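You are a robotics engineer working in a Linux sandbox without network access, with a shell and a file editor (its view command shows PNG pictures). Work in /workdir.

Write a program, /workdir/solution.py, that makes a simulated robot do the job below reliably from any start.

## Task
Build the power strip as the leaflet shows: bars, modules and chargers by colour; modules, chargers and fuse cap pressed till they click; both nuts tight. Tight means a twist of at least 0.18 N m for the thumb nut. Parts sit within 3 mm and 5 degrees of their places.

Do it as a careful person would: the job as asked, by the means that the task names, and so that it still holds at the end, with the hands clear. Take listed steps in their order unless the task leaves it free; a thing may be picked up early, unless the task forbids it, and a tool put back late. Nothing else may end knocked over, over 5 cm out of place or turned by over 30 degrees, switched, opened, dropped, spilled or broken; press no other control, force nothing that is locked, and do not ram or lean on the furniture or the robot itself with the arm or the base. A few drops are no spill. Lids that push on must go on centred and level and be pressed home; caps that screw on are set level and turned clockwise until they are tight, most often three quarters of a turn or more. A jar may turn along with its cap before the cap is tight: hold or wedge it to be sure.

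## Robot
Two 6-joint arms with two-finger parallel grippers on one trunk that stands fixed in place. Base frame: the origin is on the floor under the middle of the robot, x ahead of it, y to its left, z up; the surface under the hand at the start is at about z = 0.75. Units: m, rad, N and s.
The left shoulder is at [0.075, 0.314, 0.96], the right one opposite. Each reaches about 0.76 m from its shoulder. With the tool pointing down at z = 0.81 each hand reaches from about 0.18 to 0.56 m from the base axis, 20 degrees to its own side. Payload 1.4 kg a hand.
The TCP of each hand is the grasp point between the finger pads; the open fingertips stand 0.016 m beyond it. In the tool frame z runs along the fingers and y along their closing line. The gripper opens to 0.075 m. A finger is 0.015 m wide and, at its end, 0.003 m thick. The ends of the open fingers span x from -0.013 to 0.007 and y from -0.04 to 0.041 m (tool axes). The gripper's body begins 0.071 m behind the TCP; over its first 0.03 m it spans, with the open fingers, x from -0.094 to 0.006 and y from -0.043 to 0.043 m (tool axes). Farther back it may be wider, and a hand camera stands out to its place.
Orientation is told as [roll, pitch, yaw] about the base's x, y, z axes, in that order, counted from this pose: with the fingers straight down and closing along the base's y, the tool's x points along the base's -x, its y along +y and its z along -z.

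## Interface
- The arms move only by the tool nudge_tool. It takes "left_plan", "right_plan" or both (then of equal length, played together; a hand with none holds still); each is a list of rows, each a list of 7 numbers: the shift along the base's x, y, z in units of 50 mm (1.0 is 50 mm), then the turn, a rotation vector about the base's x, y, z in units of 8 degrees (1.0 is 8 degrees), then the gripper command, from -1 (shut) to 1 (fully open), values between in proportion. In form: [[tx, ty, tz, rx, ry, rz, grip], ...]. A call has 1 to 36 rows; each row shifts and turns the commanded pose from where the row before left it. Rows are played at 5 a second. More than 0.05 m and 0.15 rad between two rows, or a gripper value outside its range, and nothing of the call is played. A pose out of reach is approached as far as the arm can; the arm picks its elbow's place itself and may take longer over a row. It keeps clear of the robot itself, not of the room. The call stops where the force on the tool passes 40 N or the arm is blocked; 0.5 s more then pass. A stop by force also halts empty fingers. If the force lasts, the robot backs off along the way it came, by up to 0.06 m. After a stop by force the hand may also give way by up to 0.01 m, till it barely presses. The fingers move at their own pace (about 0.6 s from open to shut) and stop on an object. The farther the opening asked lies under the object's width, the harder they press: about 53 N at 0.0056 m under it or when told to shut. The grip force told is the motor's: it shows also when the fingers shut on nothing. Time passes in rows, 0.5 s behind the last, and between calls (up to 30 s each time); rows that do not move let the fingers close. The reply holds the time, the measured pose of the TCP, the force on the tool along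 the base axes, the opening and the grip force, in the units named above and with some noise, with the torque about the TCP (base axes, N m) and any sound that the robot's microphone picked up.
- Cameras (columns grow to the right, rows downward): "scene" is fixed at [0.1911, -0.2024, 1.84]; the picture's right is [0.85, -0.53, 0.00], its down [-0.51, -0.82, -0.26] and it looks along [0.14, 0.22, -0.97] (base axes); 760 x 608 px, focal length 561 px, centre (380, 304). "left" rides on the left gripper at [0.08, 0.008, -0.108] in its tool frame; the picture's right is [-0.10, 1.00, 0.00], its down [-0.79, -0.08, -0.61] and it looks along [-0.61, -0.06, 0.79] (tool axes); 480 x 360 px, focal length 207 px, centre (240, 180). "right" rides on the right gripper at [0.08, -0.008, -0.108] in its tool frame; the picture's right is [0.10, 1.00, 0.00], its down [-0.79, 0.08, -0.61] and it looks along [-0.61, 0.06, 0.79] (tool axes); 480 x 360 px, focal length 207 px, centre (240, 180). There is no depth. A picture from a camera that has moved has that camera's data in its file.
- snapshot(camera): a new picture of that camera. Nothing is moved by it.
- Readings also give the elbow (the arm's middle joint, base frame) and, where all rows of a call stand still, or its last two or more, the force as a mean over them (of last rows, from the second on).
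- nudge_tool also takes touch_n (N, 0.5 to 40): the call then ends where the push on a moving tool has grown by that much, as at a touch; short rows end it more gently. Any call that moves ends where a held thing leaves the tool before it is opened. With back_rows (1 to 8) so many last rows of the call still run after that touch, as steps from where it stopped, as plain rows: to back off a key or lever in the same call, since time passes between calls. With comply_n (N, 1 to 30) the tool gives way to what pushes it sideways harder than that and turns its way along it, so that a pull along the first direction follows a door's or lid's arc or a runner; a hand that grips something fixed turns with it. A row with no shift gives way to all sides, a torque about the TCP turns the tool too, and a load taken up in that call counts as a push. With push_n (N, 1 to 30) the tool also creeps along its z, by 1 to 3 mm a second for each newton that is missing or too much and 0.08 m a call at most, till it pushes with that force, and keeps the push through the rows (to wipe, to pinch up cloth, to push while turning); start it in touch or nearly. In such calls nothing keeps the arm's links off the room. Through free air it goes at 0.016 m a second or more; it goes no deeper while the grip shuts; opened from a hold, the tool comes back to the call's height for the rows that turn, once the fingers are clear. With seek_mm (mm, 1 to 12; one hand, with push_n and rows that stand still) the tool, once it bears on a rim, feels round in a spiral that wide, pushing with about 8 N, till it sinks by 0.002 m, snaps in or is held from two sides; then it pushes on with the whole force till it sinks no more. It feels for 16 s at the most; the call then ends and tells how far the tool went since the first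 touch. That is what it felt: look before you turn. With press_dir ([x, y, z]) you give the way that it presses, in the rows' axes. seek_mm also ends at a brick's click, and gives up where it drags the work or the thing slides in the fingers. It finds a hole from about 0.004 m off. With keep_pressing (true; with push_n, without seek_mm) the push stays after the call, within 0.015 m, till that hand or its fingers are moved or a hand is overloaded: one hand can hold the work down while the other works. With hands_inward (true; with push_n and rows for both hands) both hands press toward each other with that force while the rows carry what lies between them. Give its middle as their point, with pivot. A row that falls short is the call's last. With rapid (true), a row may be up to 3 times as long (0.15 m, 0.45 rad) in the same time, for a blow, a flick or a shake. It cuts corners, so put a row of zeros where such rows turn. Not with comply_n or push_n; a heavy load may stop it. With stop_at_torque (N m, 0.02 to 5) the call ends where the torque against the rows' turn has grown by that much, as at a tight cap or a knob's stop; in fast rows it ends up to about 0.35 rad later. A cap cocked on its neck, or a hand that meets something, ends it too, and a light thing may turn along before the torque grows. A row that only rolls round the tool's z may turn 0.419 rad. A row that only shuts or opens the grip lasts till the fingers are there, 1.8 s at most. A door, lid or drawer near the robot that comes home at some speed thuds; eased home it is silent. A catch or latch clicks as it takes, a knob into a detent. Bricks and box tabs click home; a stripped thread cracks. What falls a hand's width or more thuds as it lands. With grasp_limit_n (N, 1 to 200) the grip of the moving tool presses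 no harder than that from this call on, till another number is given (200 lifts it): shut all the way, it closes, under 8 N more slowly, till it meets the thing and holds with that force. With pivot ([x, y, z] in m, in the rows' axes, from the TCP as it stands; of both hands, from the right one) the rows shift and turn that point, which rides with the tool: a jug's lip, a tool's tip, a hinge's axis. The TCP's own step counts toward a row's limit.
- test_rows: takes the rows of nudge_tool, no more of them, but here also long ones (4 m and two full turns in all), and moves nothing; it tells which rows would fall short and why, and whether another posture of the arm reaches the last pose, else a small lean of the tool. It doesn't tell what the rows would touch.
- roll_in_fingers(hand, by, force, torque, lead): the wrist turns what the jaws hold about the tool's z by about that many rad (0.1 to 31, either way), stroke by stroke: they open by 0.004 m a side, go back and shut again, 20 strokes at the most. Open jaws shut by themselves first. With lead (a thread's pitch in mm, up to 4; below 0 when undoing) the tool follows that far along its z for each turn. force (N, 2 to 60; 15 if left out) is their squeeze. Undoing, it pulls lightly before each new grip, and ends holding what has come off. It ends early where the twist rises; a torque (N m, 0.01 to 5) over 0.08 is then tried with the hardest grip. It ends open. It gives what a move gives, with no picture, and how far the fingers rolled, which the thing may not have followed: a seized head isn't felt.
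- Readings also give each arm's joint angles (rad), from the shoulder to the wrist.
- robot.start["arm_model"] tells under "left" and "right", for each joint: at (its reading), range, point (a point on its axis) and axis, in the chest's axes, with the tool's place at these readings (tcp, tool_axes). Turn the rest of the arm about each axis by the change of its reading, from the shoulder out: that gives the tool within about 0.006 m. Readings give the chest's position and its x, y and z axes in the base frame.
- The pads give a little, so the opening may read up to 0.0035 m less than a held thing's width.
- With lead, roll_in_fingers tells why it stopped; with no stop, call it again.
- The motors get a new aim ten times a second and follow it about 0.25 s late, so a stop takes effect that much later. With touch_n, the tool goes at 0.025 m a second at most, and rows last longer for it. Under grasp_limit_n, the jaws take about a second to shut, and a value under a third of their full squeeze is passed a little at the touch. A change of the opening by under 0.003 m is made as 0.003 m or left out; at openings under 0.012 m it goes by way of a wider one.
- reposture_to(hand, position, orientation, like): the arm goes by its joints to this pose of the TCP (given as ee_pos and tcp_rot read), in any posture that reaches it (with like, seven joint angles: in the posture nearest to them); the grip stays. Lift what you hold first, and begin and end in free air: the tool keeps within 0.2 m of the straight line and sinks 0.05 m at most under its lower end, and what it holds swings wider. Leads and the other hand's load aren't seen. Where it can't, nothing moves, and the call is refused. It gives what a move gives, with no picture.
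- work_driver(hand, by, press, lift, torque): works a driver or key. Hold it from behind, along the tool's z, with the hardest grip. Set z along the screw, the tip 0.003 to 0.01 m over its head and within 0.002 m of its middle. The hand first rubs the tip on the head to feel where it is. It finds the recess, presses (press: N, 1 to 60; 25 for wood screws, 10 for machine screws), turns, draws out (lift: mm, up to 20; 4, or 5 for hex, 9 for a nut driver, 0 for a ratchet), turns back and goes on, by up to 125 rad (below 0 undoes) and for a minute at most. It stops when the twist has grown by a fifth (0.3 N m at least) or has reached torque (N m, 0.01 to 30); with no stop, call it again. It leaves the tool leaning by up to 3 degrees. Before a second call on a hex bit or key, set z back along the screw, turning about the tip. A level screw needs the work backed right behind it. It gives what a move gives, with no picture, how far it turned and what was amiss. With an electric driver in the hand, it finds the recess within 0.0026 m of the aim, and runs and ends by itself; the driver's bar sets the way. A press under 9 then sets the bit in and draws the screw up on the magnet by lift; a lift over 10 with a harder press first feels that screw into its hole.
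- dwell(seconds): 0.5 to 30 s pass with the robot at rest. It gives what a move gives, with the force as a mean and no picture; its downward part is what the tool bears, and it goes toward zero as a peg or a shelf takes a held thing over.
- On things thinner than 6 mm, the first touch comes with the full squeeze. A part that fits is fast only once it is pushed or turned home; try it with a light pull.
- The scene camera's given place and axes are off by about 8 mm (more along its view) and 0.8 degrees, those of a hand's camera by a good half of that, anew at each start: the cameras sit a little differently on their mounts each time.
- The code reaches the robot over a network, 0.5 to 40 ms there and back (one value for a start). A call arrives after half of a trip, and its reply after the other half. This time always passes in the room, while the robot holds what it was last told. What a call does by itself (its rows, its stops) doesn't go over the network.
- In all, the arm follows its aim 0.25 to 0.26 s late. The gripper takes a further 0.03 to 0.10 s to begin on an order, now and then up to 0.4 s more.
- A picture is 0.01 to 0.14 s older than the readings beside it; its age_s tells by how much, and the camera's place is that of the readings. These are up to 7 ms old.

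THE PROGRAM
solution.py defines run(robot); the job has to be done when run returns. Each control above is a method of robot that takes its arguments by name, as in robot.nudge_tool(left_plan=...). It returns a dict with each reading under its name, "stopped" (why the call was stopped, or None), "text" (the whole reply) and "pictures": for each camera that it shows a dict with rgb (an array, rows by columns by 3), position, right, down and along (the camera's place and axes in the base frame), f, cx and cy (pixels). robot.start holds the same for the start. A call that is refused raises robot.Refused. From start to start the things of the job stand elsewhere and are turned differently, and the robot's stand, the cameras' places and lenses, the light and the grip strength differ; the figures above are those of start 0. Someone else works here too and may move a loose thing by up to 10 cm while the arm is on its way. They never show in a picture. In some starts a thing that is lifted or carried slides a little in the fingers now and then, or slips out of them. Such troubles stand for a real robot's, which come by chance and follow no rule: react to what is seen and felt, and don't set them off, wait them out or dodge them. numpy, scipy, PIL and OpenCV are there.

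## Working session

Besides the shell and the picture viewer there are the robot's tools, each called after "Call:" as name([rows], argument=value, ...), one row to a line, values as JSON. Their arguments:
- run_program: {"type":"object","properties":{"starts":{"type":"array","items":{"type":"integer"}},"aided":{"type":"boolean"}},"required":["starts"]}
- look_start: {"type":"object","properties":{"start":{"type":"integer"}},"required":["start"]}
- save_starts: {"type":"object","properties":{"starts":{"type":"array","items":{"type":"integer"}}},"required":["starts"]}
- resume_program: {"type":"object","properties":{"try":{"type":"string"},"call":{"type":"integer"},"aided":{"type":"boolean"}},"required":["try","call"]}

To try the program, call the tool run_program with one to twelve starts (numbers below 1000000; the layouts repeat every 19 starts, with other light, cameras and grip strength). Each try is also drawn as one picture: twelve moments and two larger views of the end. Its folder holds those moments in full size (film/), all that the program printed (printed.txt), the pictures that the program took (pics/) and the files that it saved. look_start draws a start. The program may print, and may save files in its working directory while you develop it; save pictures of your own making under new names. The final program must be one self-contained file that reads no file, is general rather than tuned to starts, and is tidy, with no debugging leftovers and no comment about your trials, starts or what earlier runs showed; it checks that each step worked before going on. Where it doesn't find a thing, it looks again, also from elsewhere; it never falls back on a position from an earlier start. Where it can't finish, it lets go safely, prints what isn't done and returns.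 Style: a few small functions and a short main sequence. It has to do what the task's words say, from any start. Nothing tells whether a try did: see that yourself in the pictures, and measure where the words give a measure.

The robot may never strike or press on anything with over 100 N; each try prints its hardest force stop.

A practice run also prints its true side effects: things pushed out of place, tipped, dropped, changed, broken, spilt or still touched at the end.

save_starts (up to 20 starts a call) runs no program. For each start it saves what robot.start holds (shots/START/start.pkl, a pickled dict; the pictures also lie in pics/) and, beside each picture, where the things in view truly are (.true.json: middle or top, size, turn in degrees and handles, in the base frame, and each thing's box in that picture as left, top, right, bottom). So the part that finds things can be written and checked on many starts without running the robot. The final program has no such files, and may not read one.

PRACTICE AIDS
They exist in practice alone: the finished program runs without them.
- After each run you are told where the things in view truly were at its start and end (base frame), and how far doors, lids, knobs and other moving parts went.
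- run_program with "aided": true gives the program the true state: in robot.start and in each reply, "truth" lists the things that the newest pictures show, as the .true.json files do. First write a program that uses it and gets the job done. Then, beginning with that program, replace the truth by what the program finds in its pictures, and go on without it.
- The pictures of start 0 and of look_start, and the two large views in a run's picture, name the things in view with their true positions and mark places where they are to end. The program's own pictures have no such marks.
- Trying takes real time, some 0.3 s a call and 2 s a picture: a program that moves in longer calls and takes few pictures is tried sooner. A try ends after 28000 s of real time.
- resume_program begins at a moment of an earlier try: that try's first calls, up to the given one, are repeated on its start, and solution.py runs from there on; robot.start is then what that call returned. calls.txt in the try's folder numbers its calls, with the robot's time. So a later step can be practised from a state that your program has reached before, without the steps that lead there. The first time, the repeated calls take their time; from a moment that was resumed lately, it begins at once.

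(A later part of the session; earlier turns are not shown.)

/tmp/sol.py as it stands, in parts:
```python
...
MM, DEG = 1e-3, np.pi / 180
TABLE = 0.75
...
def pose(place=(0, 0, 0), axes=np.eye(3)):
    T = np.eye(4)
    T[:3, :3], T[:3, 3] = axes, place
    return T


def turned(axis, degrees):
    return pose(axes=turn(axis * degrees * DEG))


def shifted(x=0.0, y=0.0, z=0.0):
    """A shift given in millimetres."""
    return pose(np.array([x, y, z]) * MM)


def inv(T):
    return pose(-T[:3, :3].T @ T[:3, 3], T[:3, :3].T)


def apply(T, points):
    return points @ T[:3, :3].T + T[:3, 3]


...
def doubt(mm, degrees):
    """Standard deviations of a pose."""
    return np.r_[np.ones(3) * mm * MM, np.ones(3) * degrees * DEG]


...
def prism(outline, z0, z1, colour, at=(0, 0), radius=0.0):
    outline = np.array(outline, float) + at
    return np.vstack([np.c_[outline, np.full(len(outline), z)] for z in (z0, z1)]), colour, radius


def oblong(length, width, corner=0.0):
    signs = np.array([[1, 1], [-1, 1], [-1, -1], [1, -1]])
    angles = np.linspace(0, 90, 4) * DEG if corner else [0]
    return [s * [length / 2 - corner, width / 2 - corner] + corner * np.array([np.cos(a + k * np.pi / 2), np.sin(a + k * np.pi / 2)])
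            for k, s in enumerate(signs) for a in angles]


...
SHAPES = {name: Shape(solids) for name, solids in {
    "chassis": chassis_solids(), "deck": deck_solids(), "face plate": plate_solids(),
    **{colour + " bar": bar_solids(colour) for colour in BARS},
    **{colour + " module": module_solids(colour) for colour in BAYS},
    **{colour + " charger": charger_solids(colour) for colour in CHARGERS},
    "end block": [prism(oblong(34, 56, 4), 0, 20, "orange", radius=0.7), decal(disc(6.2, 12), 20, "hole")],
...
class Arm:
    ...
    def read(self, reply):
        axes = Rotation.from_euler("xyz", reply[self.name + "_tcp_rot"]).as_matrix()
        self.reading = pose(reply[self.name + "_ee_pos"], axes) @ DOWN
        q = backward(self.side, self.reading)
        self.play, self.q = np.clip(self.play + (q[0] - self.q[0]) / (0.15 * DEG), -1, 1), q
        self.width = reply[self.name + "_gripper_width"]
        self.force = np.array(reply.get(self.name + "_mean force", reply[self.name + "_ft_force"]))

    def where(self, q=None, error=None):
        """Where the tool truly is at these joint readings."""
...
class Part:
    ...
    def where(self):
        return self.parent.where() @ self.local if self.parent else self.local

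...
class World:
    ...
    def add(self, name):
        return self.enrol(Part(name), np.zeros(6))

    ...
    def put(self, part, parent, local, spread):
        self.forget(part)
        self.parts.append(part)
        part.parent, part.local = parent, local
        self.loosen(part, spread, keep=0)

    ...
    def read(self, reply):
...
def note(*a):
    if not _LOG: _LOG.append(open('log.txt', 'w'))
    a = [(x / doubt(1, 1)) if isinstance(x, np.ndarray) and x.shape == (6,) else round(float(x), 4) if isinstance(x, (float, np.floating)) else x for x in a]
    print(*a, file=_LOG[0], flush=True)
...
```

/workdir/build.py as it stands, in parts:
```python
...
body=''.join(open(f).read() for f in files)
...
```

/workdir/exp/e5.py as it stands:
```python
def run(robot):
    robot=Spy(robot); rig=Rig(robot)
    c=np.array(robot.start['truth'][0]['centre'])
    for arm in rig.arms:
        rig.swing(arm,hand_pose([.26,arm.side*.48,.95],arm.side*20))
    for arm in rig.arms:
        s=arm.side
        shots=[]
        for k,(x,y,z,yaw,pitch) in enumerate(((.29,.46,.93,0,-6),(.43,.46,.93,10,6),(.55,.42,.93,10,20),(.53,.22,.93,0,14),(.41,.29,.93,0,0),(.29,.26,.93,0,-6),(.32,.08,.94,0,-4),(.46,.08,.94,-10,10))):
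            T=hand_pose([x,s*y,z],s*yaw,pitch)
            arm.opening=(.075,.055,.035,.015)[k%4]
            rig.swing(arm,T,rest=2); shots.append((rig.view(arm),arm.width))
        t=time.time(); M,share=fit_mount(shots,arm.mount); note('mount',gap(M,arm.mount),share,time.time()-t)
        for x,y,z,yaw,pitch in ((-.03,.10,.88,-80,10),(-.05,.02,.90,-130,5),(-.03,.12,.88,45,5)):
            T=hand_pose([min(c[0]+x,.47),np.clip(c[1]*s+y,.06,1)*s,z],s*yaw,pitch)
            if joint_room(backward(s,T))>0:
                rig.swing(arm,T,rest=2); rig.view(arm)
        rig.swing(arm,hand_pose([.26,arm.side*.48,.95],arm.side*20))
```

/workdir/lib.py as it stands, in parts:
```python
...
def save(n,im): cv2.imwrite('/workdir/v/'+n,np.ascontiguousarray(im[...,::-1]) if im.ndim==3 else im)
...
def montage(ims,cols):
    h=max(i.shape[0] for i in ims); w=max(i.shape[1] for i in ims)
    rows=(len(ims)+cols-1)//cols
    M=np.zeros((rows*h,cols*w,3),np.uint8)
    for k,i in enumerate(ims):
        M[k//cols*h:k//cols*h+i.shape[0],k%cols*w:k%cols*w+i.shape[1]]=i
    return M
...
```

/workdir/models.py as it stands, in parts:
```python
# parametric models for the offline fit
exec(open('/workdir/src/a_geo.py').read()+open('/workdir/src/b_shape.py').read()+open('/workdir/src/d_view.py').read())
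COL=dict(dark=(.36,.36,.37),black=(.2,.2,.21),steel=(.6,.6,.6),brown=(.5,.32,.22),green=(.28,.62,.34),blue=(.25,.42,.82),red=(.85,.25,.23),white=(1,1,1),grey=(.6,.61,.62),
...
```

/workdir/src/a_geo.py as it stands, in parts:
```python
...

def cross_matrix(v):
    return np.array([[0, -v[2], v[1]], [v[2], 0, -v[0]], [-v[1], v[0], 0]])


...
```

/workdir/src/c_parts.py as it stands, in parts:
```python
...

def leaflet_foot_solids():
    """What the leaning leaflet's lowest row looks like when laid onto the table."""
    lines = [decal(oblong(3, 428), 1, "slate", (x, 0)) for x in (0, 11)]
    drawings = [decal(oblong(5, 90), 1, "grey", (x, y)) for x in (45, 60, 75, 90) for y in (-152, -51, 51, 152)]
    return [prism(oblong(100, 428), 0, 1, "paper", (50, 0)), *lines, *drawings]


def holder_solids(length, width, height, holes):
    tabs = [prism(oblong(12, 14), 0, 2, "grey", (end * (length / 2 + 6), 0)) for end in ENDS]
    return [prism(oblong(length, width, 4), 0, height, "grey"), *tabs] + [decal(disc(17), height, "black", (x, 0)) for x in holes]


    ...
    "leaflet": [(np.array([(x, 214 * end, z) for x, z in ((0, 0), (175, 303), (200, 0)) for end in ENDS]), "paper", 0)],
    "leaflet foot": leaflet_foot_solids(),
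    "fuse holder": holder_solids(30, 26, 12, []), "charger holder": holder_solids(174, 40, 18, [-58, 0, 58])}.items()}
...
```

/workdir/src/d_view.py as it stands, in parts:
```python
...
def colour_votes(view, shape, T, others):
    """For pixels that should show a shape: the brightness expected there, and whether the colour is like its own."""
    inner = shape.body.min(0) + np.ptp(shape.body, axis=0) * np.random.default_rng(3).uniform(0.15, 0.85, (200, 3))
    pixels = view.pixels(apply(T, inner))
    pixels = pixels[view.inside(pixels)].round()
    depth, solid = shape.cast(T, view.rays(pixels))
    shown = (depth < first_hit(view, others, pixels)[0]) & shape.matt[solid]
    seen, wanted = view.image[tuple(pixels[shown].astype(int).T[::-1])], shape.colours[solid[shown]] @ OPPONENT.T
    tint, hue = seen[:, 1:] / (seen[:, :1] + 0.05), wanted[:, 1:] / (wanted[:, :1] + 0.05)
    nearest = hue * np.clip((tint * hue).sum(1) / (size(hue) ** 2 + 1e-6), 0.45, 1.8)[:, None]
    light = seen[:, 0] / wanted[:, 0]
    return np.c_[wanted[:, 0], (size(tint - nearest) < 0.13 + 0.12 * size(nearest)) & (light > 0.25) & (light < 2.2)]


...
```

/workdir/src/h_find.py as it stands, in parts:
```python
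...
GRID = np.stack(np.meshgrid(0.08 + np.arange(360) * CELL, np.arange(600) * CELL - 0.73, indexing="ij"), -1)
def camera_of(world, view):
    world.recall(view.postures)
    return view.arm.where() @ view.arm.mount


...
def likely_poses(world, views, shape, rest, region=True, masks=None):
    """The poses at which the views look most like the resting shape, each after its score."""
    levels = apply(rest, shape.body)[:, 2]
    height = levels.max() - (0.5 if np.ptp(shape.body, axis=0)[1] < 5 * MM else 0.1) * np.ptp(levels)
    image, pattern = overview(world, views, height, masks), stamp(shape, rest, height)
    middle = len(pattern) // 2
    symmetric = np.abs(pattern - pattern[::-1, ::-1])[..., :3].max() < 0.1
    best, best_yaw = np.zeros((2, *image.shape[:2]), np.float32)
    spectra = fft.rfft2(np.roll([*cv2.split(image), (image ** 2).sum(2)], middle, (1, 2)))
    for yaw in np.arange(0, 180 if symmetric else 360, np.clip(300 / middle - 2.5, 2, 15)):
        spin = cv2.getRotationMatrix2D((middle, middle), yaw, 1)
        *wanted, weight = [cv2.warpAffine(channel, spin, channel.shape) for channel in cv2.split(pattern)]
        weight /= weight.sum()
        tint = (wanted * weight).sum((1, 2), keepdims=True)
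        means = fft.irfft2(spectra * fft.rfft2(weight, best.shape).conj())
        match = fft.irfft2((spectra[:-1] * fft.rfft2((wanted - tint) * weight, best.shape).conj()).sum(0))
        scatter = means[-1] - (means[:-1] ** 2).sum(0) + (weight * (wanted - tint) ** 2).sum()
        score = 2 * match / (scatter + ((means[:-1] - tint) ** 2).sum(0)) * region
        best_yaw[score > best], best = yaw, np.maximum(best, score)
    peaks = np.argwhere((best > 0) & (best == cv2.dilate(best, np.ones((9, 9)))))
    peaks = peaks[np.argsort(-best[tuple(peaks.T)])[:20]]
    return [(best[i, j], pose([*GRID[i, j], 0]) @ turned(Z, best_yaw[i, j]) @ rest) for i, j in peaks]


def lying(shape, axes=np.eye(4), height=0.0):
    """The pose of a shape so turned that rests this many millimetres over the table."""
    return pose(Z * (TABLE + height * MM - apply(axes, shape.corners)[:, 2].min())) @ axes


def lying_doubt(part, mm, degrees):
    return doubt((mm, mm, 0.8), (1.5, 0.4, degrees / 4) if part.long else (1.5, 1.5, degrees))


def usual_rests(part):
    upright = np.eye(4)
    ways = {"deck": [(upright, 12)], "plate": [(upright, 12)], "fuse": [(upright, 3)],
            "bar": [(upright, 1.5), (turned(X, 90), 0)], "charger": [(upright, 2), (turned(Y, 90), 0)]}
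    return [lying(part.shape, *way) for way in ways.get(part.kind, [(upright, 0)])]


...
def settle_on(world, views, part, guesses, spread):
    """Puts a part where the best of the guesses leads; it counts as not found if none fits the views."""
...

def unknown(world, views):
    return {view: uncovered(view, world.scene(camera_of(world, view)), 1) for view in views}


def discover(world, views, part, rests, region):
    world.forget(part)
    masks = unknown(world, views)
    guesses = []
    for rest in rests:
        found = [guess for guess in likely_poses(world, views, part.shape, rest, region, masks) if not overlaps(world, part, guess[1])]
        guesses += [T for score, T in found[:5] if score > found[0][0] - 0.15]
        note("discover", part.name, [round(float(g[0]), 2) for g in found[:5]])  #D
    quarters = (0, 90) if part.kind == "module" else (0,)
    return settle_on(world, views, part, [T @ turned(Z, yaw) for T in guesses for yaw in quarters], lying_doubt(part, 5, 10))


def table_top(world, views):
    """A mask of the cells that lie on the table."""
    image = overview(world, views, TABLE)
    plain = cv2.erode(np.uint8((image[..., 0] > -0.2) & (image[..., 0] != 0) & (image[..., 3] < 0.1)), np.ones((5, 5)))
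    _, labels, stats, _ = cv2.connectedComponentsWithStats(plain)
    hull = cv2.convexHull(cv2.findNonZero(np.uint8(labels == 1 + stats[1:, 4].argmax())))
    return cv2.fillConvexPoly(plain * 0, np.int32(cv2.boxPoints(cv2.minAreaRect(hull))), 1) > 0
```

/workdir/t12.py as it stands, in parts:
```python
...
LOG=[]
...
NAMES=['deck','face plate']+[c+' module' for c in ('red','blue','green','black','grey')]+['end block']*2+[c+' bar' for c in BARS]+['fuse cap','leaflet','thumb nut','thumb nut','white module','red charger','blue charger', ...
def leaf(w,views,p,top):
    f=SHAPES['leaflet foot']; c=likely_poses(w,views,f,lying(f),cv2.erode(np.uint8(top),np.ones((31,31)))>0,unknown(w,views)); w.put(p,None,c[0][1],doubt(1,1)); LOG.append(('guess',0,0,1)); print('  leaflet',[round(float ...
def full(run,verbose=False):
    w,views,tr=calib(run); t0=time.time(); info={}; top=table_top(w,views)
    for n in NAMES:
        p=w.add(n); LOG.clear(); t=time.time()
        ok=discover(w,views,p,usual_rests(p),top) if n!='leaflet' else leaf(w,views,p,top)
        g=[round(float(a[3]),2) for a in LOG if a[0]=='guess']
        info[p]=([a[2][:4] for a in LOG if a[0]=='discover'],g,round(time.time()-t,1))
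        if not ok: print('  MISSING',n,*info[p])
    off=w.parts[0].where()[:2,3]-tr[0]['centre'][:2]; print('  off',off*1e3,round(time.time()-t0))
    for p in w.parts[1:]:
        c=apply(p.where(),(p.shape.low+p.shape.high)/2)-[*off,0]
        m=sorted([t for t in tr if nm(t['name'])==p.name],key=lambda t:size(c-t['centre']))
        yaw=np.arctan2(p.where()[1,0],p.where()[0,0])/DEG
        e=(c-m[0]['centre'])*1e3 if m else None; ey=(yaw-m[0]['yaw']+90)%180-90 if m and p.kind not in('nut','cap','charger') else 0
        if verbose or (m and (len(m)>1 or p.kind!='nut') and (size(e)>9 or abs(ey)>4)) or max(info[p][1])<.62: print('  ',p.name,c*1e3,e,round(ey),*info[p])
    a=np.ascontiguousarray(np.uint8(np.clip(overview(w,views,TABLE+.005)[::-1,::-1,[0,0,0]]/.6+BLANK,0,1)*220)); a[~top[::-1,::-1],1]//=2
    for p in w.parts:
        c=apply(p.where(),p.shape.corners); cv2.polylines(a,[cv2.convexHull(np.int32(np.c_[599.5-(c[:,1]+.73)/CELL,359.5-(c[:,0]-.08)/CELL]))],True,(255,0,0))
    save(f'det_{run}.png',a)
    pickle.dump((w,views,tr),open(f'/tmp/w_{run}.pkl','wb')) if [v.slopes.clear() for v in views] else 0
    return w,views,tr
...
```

View /workdir/v/a.png

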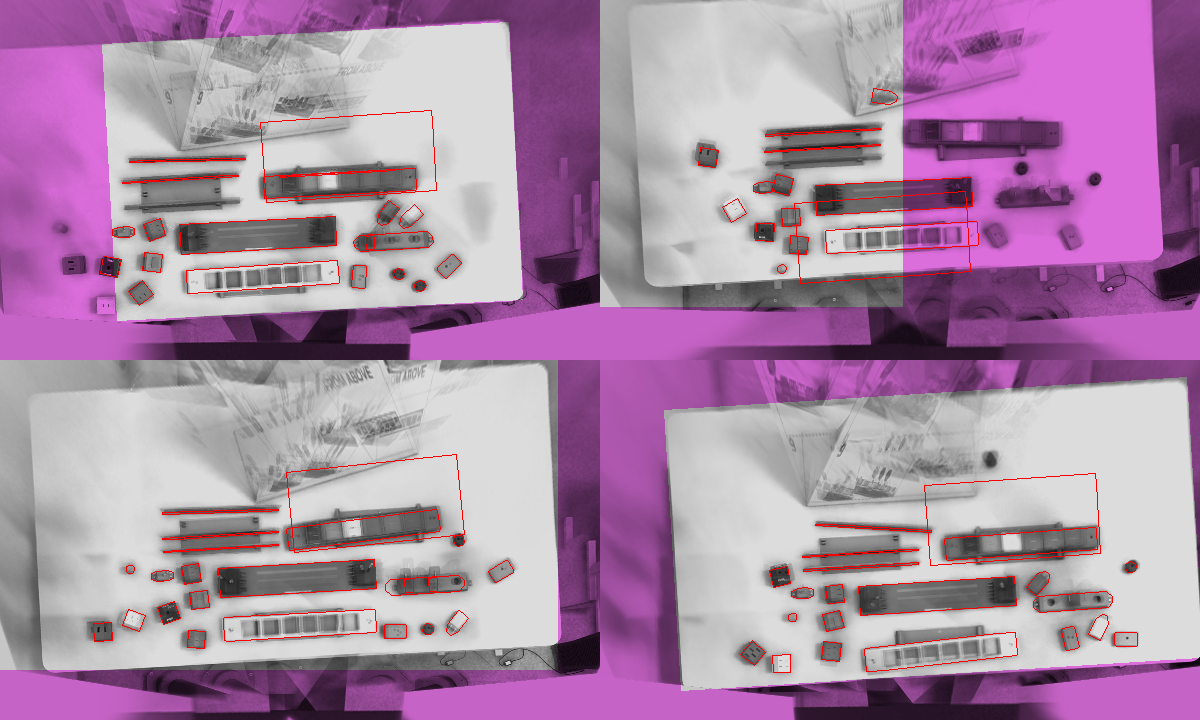

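View /workdir/v/b.png

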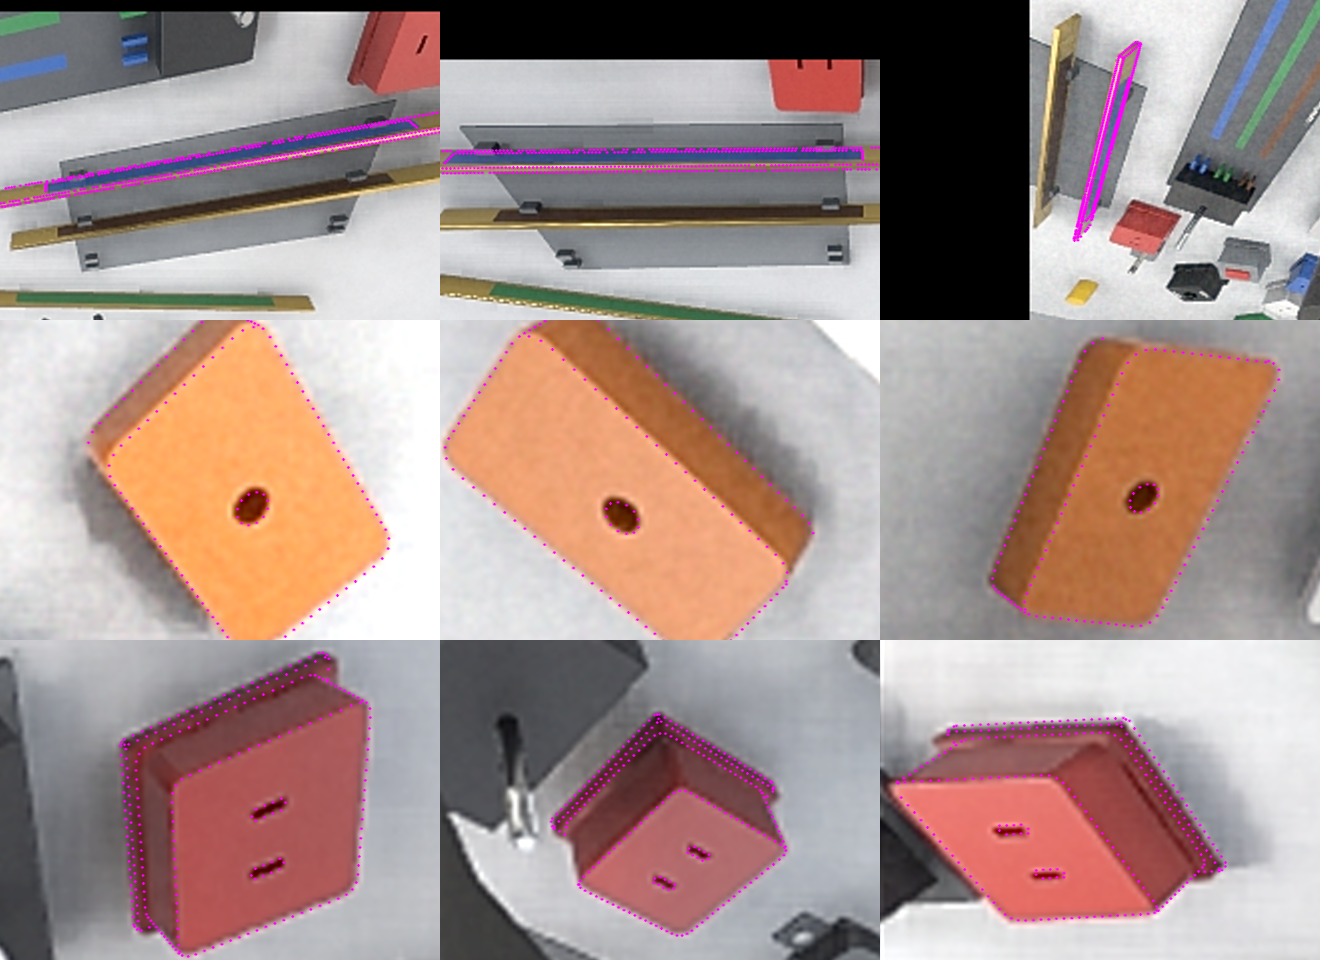

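```bash
cd /workdir && python3 - <<'E'
p='src/h_find.py'; s=open(p).read()
s=s[:s.index('def table_top')]
s=s.replace('''    middle = len(pattern) // 2
''','''    if np.abs(pattern[..., 1:3]).mean() > 0.3 * np.abs(pattern[..., 0]).mean():
        image[..., ::3] *= 0.25
        pattern[..., ::3] *= 0.25
    middle = len(pattern) // 2
''').replace("max() < 0.1\n","max() < 0.2\n")
s=s.replace('''    quarters = (0, 90) if part.kind == "module" else (0,)
    return settle_on(world, views, part, [T @ turned(Z, yaw) for T in guesses for yaw in quarters], lying_doubt(part, 5, 10))
''','''    return settle_on(world, views, part, [other for T in guesses for other in lookalikes(part, T)], lying_doubt(part, 5, 10))


def lookalikes(part, T):
    """A pose, and those that are easily mistaken for it."""
    yaws = (0, 90) if part.kind == "module" else (0, 180) if part.kind == "charger" and T[2, 2] < 0.5 else (0,)
    middle = pose(apply(T, part.shape.body.mean(0)))
    return [middle @ turned(Z, yaw) @ inv(middle) @ T for yaw in yaws]


def find_leaflet(world, views):
    """Adds the leaflet, which stands behind the work, as an obstacle."""
    foot, known = SHAPES["leaflet foot"], np.array([part.where()[:3, 3] for part in world.parts])
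    for score, T in likely_poses(world, views, foot, lying(foot), GRID[..., 0] > known[:, 0].max(), unknown(world, views)):
        note("discover", "leaflet", [round(float(score), 2)])  #D
        if T[0, 0] > 0.7 and not (np.abs(apply(inv(T), known)[:, :2] - [0.1, 0]) < [0.1, 0.2]).all(1).any():
            return world.put(world.add("leaflet"), None, T, doubt(1, 1))


def beside(chassis):
    """The cells where parts may lie: not far in front of the chassis, where the table ends."""
    return GRID[..., 0] > chassis.where()[0, 3] - 0.21
''')
s=s.replace("symmetric = np.abs(pattern - pattern[::-1, ::-1])[..., :3].max() < 0.2","symmetric = np.abs(pattern - pattern[::-1, ::-1]).sum() < 0.04 * np.abs(pattern).sum()")
s=s.replace("symmetric = np.abs(pattern - pattern[::-1, ::-1]).sum() < 0.04 * np.abs(pattern).sum()","symmetric = (np.abs(pattern - pattern[::-1, ::-1]).sum((0, 1)) < 0.2 * np.abs(pattern).sum((0, 1)) + 1).all()")
open(p,'w').write(s)
p='src/d_view.py'; s=open(p).read()
s=s.replace("0.45, 1.8)","0.35, 1.8)")
open(p,'w').write(s)
s=open('t12.py').read()
s=s.replace("top=table_top(w,views)","top=beside(w.parts[0])")
a=s.index("def leaf"); b=s.index("def full")
s=s[:a]+s[b:]
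s=s.replace("        p=w.add(n); LOG.clear(); t=time.time()\n","""        LOG.clear(); t=time.time()
        if n=='leaflet':
            find_leaflet(w,views); info[w.parts[-1]]=(0,[1]); print('  leaflet',[a[2] for a in LOG]); continue
        p=w.add(n)
""")
s=s.replace("ok=discover(w,views,p,usual_rests(p),top) if n!='leaflet' else leaf(w,views,p,top)","""seeds=[pose([*q.where()[:2,3],TABLE])@turned(Z,np.arctan2(*q.where()[1::-1,0])/DEG)@shifted(x) for q in w.parts if q.kind=='charger' and q.where()[2,2]>.9 for x in (-58,0,58)] if n=='charger holder' else []
        ok=(seeds and settle_on(w,views,p,seeds,lying_doubt(p,4,15))) or discover(w,views,p,usual_rests(p),top)""")
s=s.replace("if not ok: print('  MISSING',n,*info[p])","if not ok: print('  MISSING',n,info[p][0],max(g))").replace("round(ey),*info[p])","round(ey),info[p][0],max(info[p][1]),np.argmax(info[p][1]))")
open('t12.py','w').write(s)
E
export OMP_NUM_THREADS=1 OPENBLAS_NUM_THREADS=1; time timeout 570 python3 t12.py;  python3 -c "
from lib import *
import glob
save('a.png',montage([cv2.imread(f)[20:330,20:570,::-1] for f in sorted(glob.glob('v/det_*'))[1:]],3))"
```

```text
007_start19 err [0.9 2. ] -87.0 -87.0 10.6
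  leaflet [[0.18]]
  off [2.4 1.3] 51
   blue bar [542.6 -61.7 760.5] [  79.6 -371.7   -0.5] 0 [[0.42, 0.42, 0.42, 0.4], [0.64, 0.27, 0.27, 0.27]] 0.76 1
007_start20 err [7.8 2.5] -86.9 -87.0 10.9
  MISSING blue bar [[0.5, 0.5, 0.5, 0.5], [0.77, 0.26, 0.26, 0.25]] 0.42
  leaflet [[0.17], [0.16], [0.16], [0.13], [0.12], [0.11], [0.11]]
  off [8.5 5.4] 54
007_start22 err [-1.4  1.4] -86.7 -87.0 10.4
  leaflet [[0.17], [0.16], [0.15], [0.15]]
  off [-1.5  1.3] 55
   blue bar [513.1 212.2 760.2] [ 0.1  2.2 -0.8] 0 [[0.44, 0.42, 0.42, 0.4], [0.56, 0.23, 0.22, 0.21]] 0.6 4
   white charger [ 273.2 -332.7  760.9] None 0 [[0.41, 0.37, 0.33, 0.32], [0.57, 0.54, 0.44, 0.42]] 0.61 5
007_start26 err [8.6 1.5] 94.7 95.0 18.8
  leaflet [[0.19], [0.19], [0.19], [0.17]]
  off [8.7 2.3] 56
008_start24 err [15.1 -2.2] -87.1 -87.0 9.4
  MISSING blue bar [[0.44, 0.44, 0.44, 0.44], [0.71, 0.26, 0.23, 0.23]] 0.28
  leaflet [[0.13], [0.12], [0.12], [0.12], [0.12], [0.11], [0.1], [0.1]]
  off [16.4 -2.3] 48
   fuse cap [748.9 222.3 761.6] None 0 [[0.86, 0.54, 0.34, 0.33]] 0.6 0
008_start25 err [-4.7  4. ] -86.5 -87.0 10.0
  leaflet [[0.16], [0.15], [0.15], [0.14], [0.14], [0.13]]
  off [-5.5  4.3] 49
   blue bar [512.7 212.  760.3] [-0.3  2.  -0.7] 0 [[0.44, 0.41, 0.4, 0.39], [0.51, 0.26, 0.24, 0.24]] 0.57 0
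008_start27 err [-3.8 -2. ] -88.5 -88.0 10.4
  leaflet [[0.18], [0.16], [0.15], [0.15], [0.15], [0.15], [0.14], [0.13], [0.13]]
  off [-4.  -1.6] 45
   blue bar [513.8 111.  759.9] [ 0.8  1.  -1.1] 0 [[0.43, 0.43, 0.43, 0.42], [0.56, 0.29, 0.27, 0.25]] 0.54 0
008_start28 err [ 8.5 -2.4] -87.3 -87.0 10.5
  MISSING blue bar [[0.44, 0.42, 0.42, 0.4], [0.75, 0.28, 0.23, 0.23]] 0.37
  leaflet [[0.19], [0.18], [0.16]]
  off [ 8.  -2.2] 46
   blue charger [ 469.5 -317.6  781.8] None 0 [[0.76, 0.15, 0.14, 0.13], [0.5, 0.5, 0.16, 0.15]] 0.61 0
008_start29 err [5.4 0.6] -87.1 -87.0 9.5
  MISSING blue bar [[0.47, 0.46, 0.46, 0.45], [0.74, 0.3, 0.29, 0.28]] 0.19
  leaflet [[0.16], [0.15], [0.15], [0.15], [0.13], [0.13], [0.13]]
  off [ 5.8 -1.6] 45
   green module [329.3 593.4 764.2] [-1.7  0.4  0.2] -90 [[0.75, 0.16, 0.15, 0.09]] 0.76 1
008_start30 err [3.2 1.4] -86.9 -87.0 9.4
  MISSING blue bar [[0.48, 0.48, 0.46, 0.46], [0.67, 0.29, 0.27, 0.23]] 0.25
  leaflet [[0.2], [0.18], [0.18], [0.18], [0.16], [0.14]]
  off [2. 1.] 44
008_start33 err [-1.   2.3] -87.0 -87.0 9.1
  leaflet [[0.22], [0.21]]
  off [-0.8  2.8] 43
   blue bar [512.8 111.4 760.1] [-0.2  1.4 -0.9] 0 [[0.41, 0.4, 0.39, 0.37], [0.59, 0.31, 0.28, 0.28]] 0.55 1
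008_start36 err [-0.1  3.7] -86.4 -87.0 9.0
  leaflet [[0.2], [0.19], [0.18], [0.17], [0.16], [0.15]]
  MISSING thumb nut [[0.6, 0.58, 0.54, 0.52]] 0.35
  off [0.4 4.3] 43
   deck [ 518.2 -288.6  767.7] [ 2.2 -1.6  1.7] 1 [[0.95, 0.46, 0.41, 0.4]] 0.58 0
   blue bar [460.9 112.6 760.1] [-2.1  2.6 -0.9] 0 [[0.49, 0.42, 0.41, 0.41], [0.45, 0.28, 0.23, 0.23]] 0.53 0
   blue charger [ 373.9 -418.8  781.7] None 0 [[0.75, 0.09, 0.08, 0.08], [0.61, 0.61, 0.09, 0.09]] 0.55 0
008_start37 err [ 8.2 -0.2] -86.8 -87.0 9.3
  MISSING blue bar [[0.52, 0.52, 0.51, 0.47], [0.79, 0.26, 0.23, 0.22]] 0.44
  leaflet [[0.2], [0.18], [0.13], [0.13], [0.12], [0.12]]
  off [10.6 -0.7] 41
real	6m56.120s
user	12m52.781s
sys	0m12.201s
```

View /workdir/v/a.png

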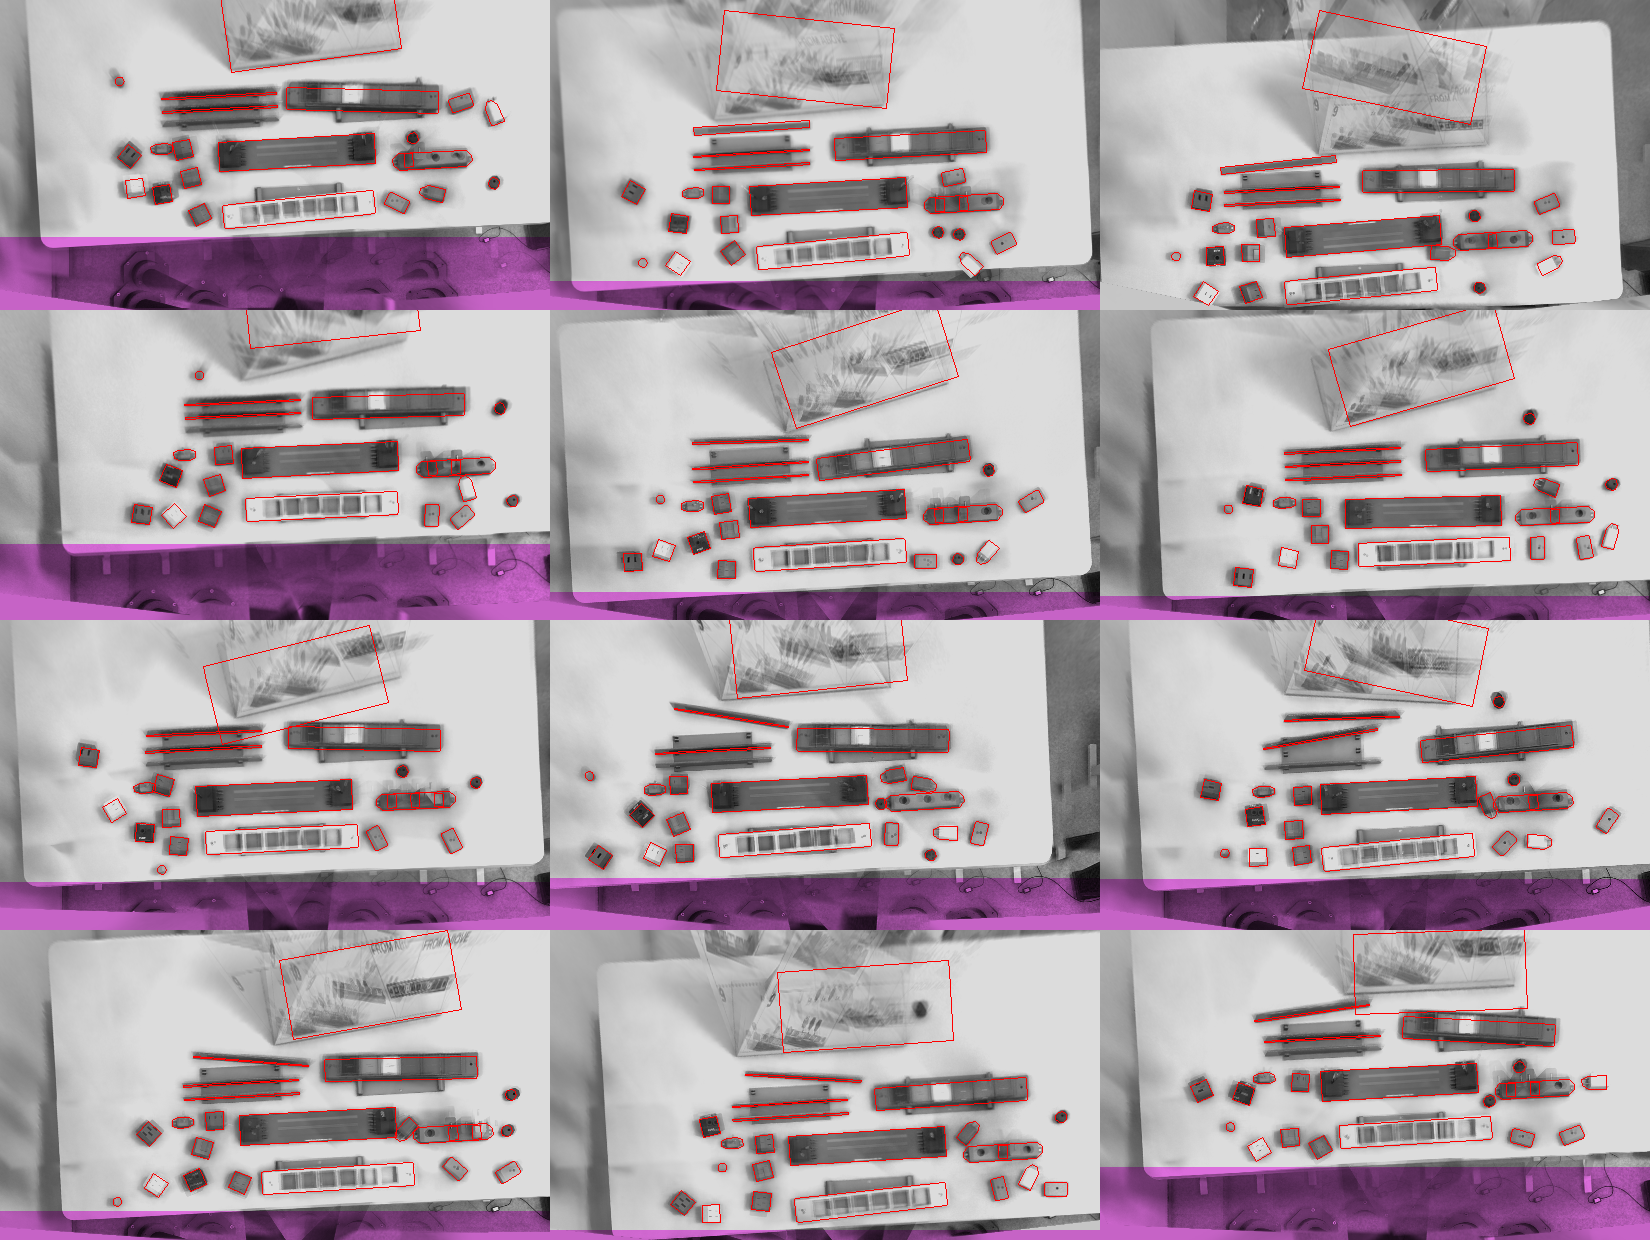

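```bash
cd /workdir && python3 - <<'E'
p='src/c_parts.py'; s=open(p).read()
a=s.index('def leaflet_foot_solids'); b=s.index('def holder_solids')
s=s[:a]+s[b:]
s=s.replace('leaflet_foot_solids(),','[prism(oblong(3, 428), 0, 3, "grey", (x, 0)) for x in (-4, 4)],')
open(p,'w').write(s)
p='src/h_find.py'; s=open(p).read()
s=s.replace("if np.abs(pattern[..., 1:3]).mean() > 0.3 * np.abs(pattern[..., 0]).mean():","if np.ptp(shape.colours[0]) > 0.2:")
a=s.index('    foot, known = '); b=s.index('def beside')
s=s[:a]+'''    foot, behind = SHAPES["leaflet foot"], GRID[..., 0] - max(part.where()[0, 3] for part in world.parts if part.long)
    for score, T in likely_poses(world, views, foot, lying(foot), (behind > 0.03) & (behind < 0.22), unknown(world, views, 4))[:1]:
        note("discover", "leaflet", [round(float(score), 2)])  #D
        world.put(world.add("leaflet"), None, T @ turned(Z, 0 if T[0, 0] > 0 else 180) @ shifted(-4), doubt(1, 1))


'''+s[b:]
s=s.replace("def unknown(world, views):","def unknown(world, views, margin=1):").replace("camera_of(world, view)), 1) for view","camera_of(world, view)), margin) for view")
s=s.replace('''    yaws = (0, 90) if part.kind''','''    if part.kind == "bar":
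        return [pose([*T[:2, 3], 0]) @ turned(Z, heading(T[:3, 0])) @ rest for rest in usual_rests(part)]
    yaws = (0, 90) if part.kind''')
s=s.replace("lying_doubt(part, 5, 10))","lying_doubt(part, 6, 10))")
open(p,'w').write(s)
p='src/a_geo.py'; s=open(p).read()
s=s.replace("def cross_matrix","def heading(v):\n    return np.arctan2(v[1], v[0]) / DEG\n\n\ndef cross_matrix")
open(p,'w').write(s)
E
export OMP_NUM_THREADS=1 OPENBLAS_NUM_THREADS=1; (python3 t12.py > /tmp/o12 2>&1 &) ; sleep 1; echo started
```

```text
started
```

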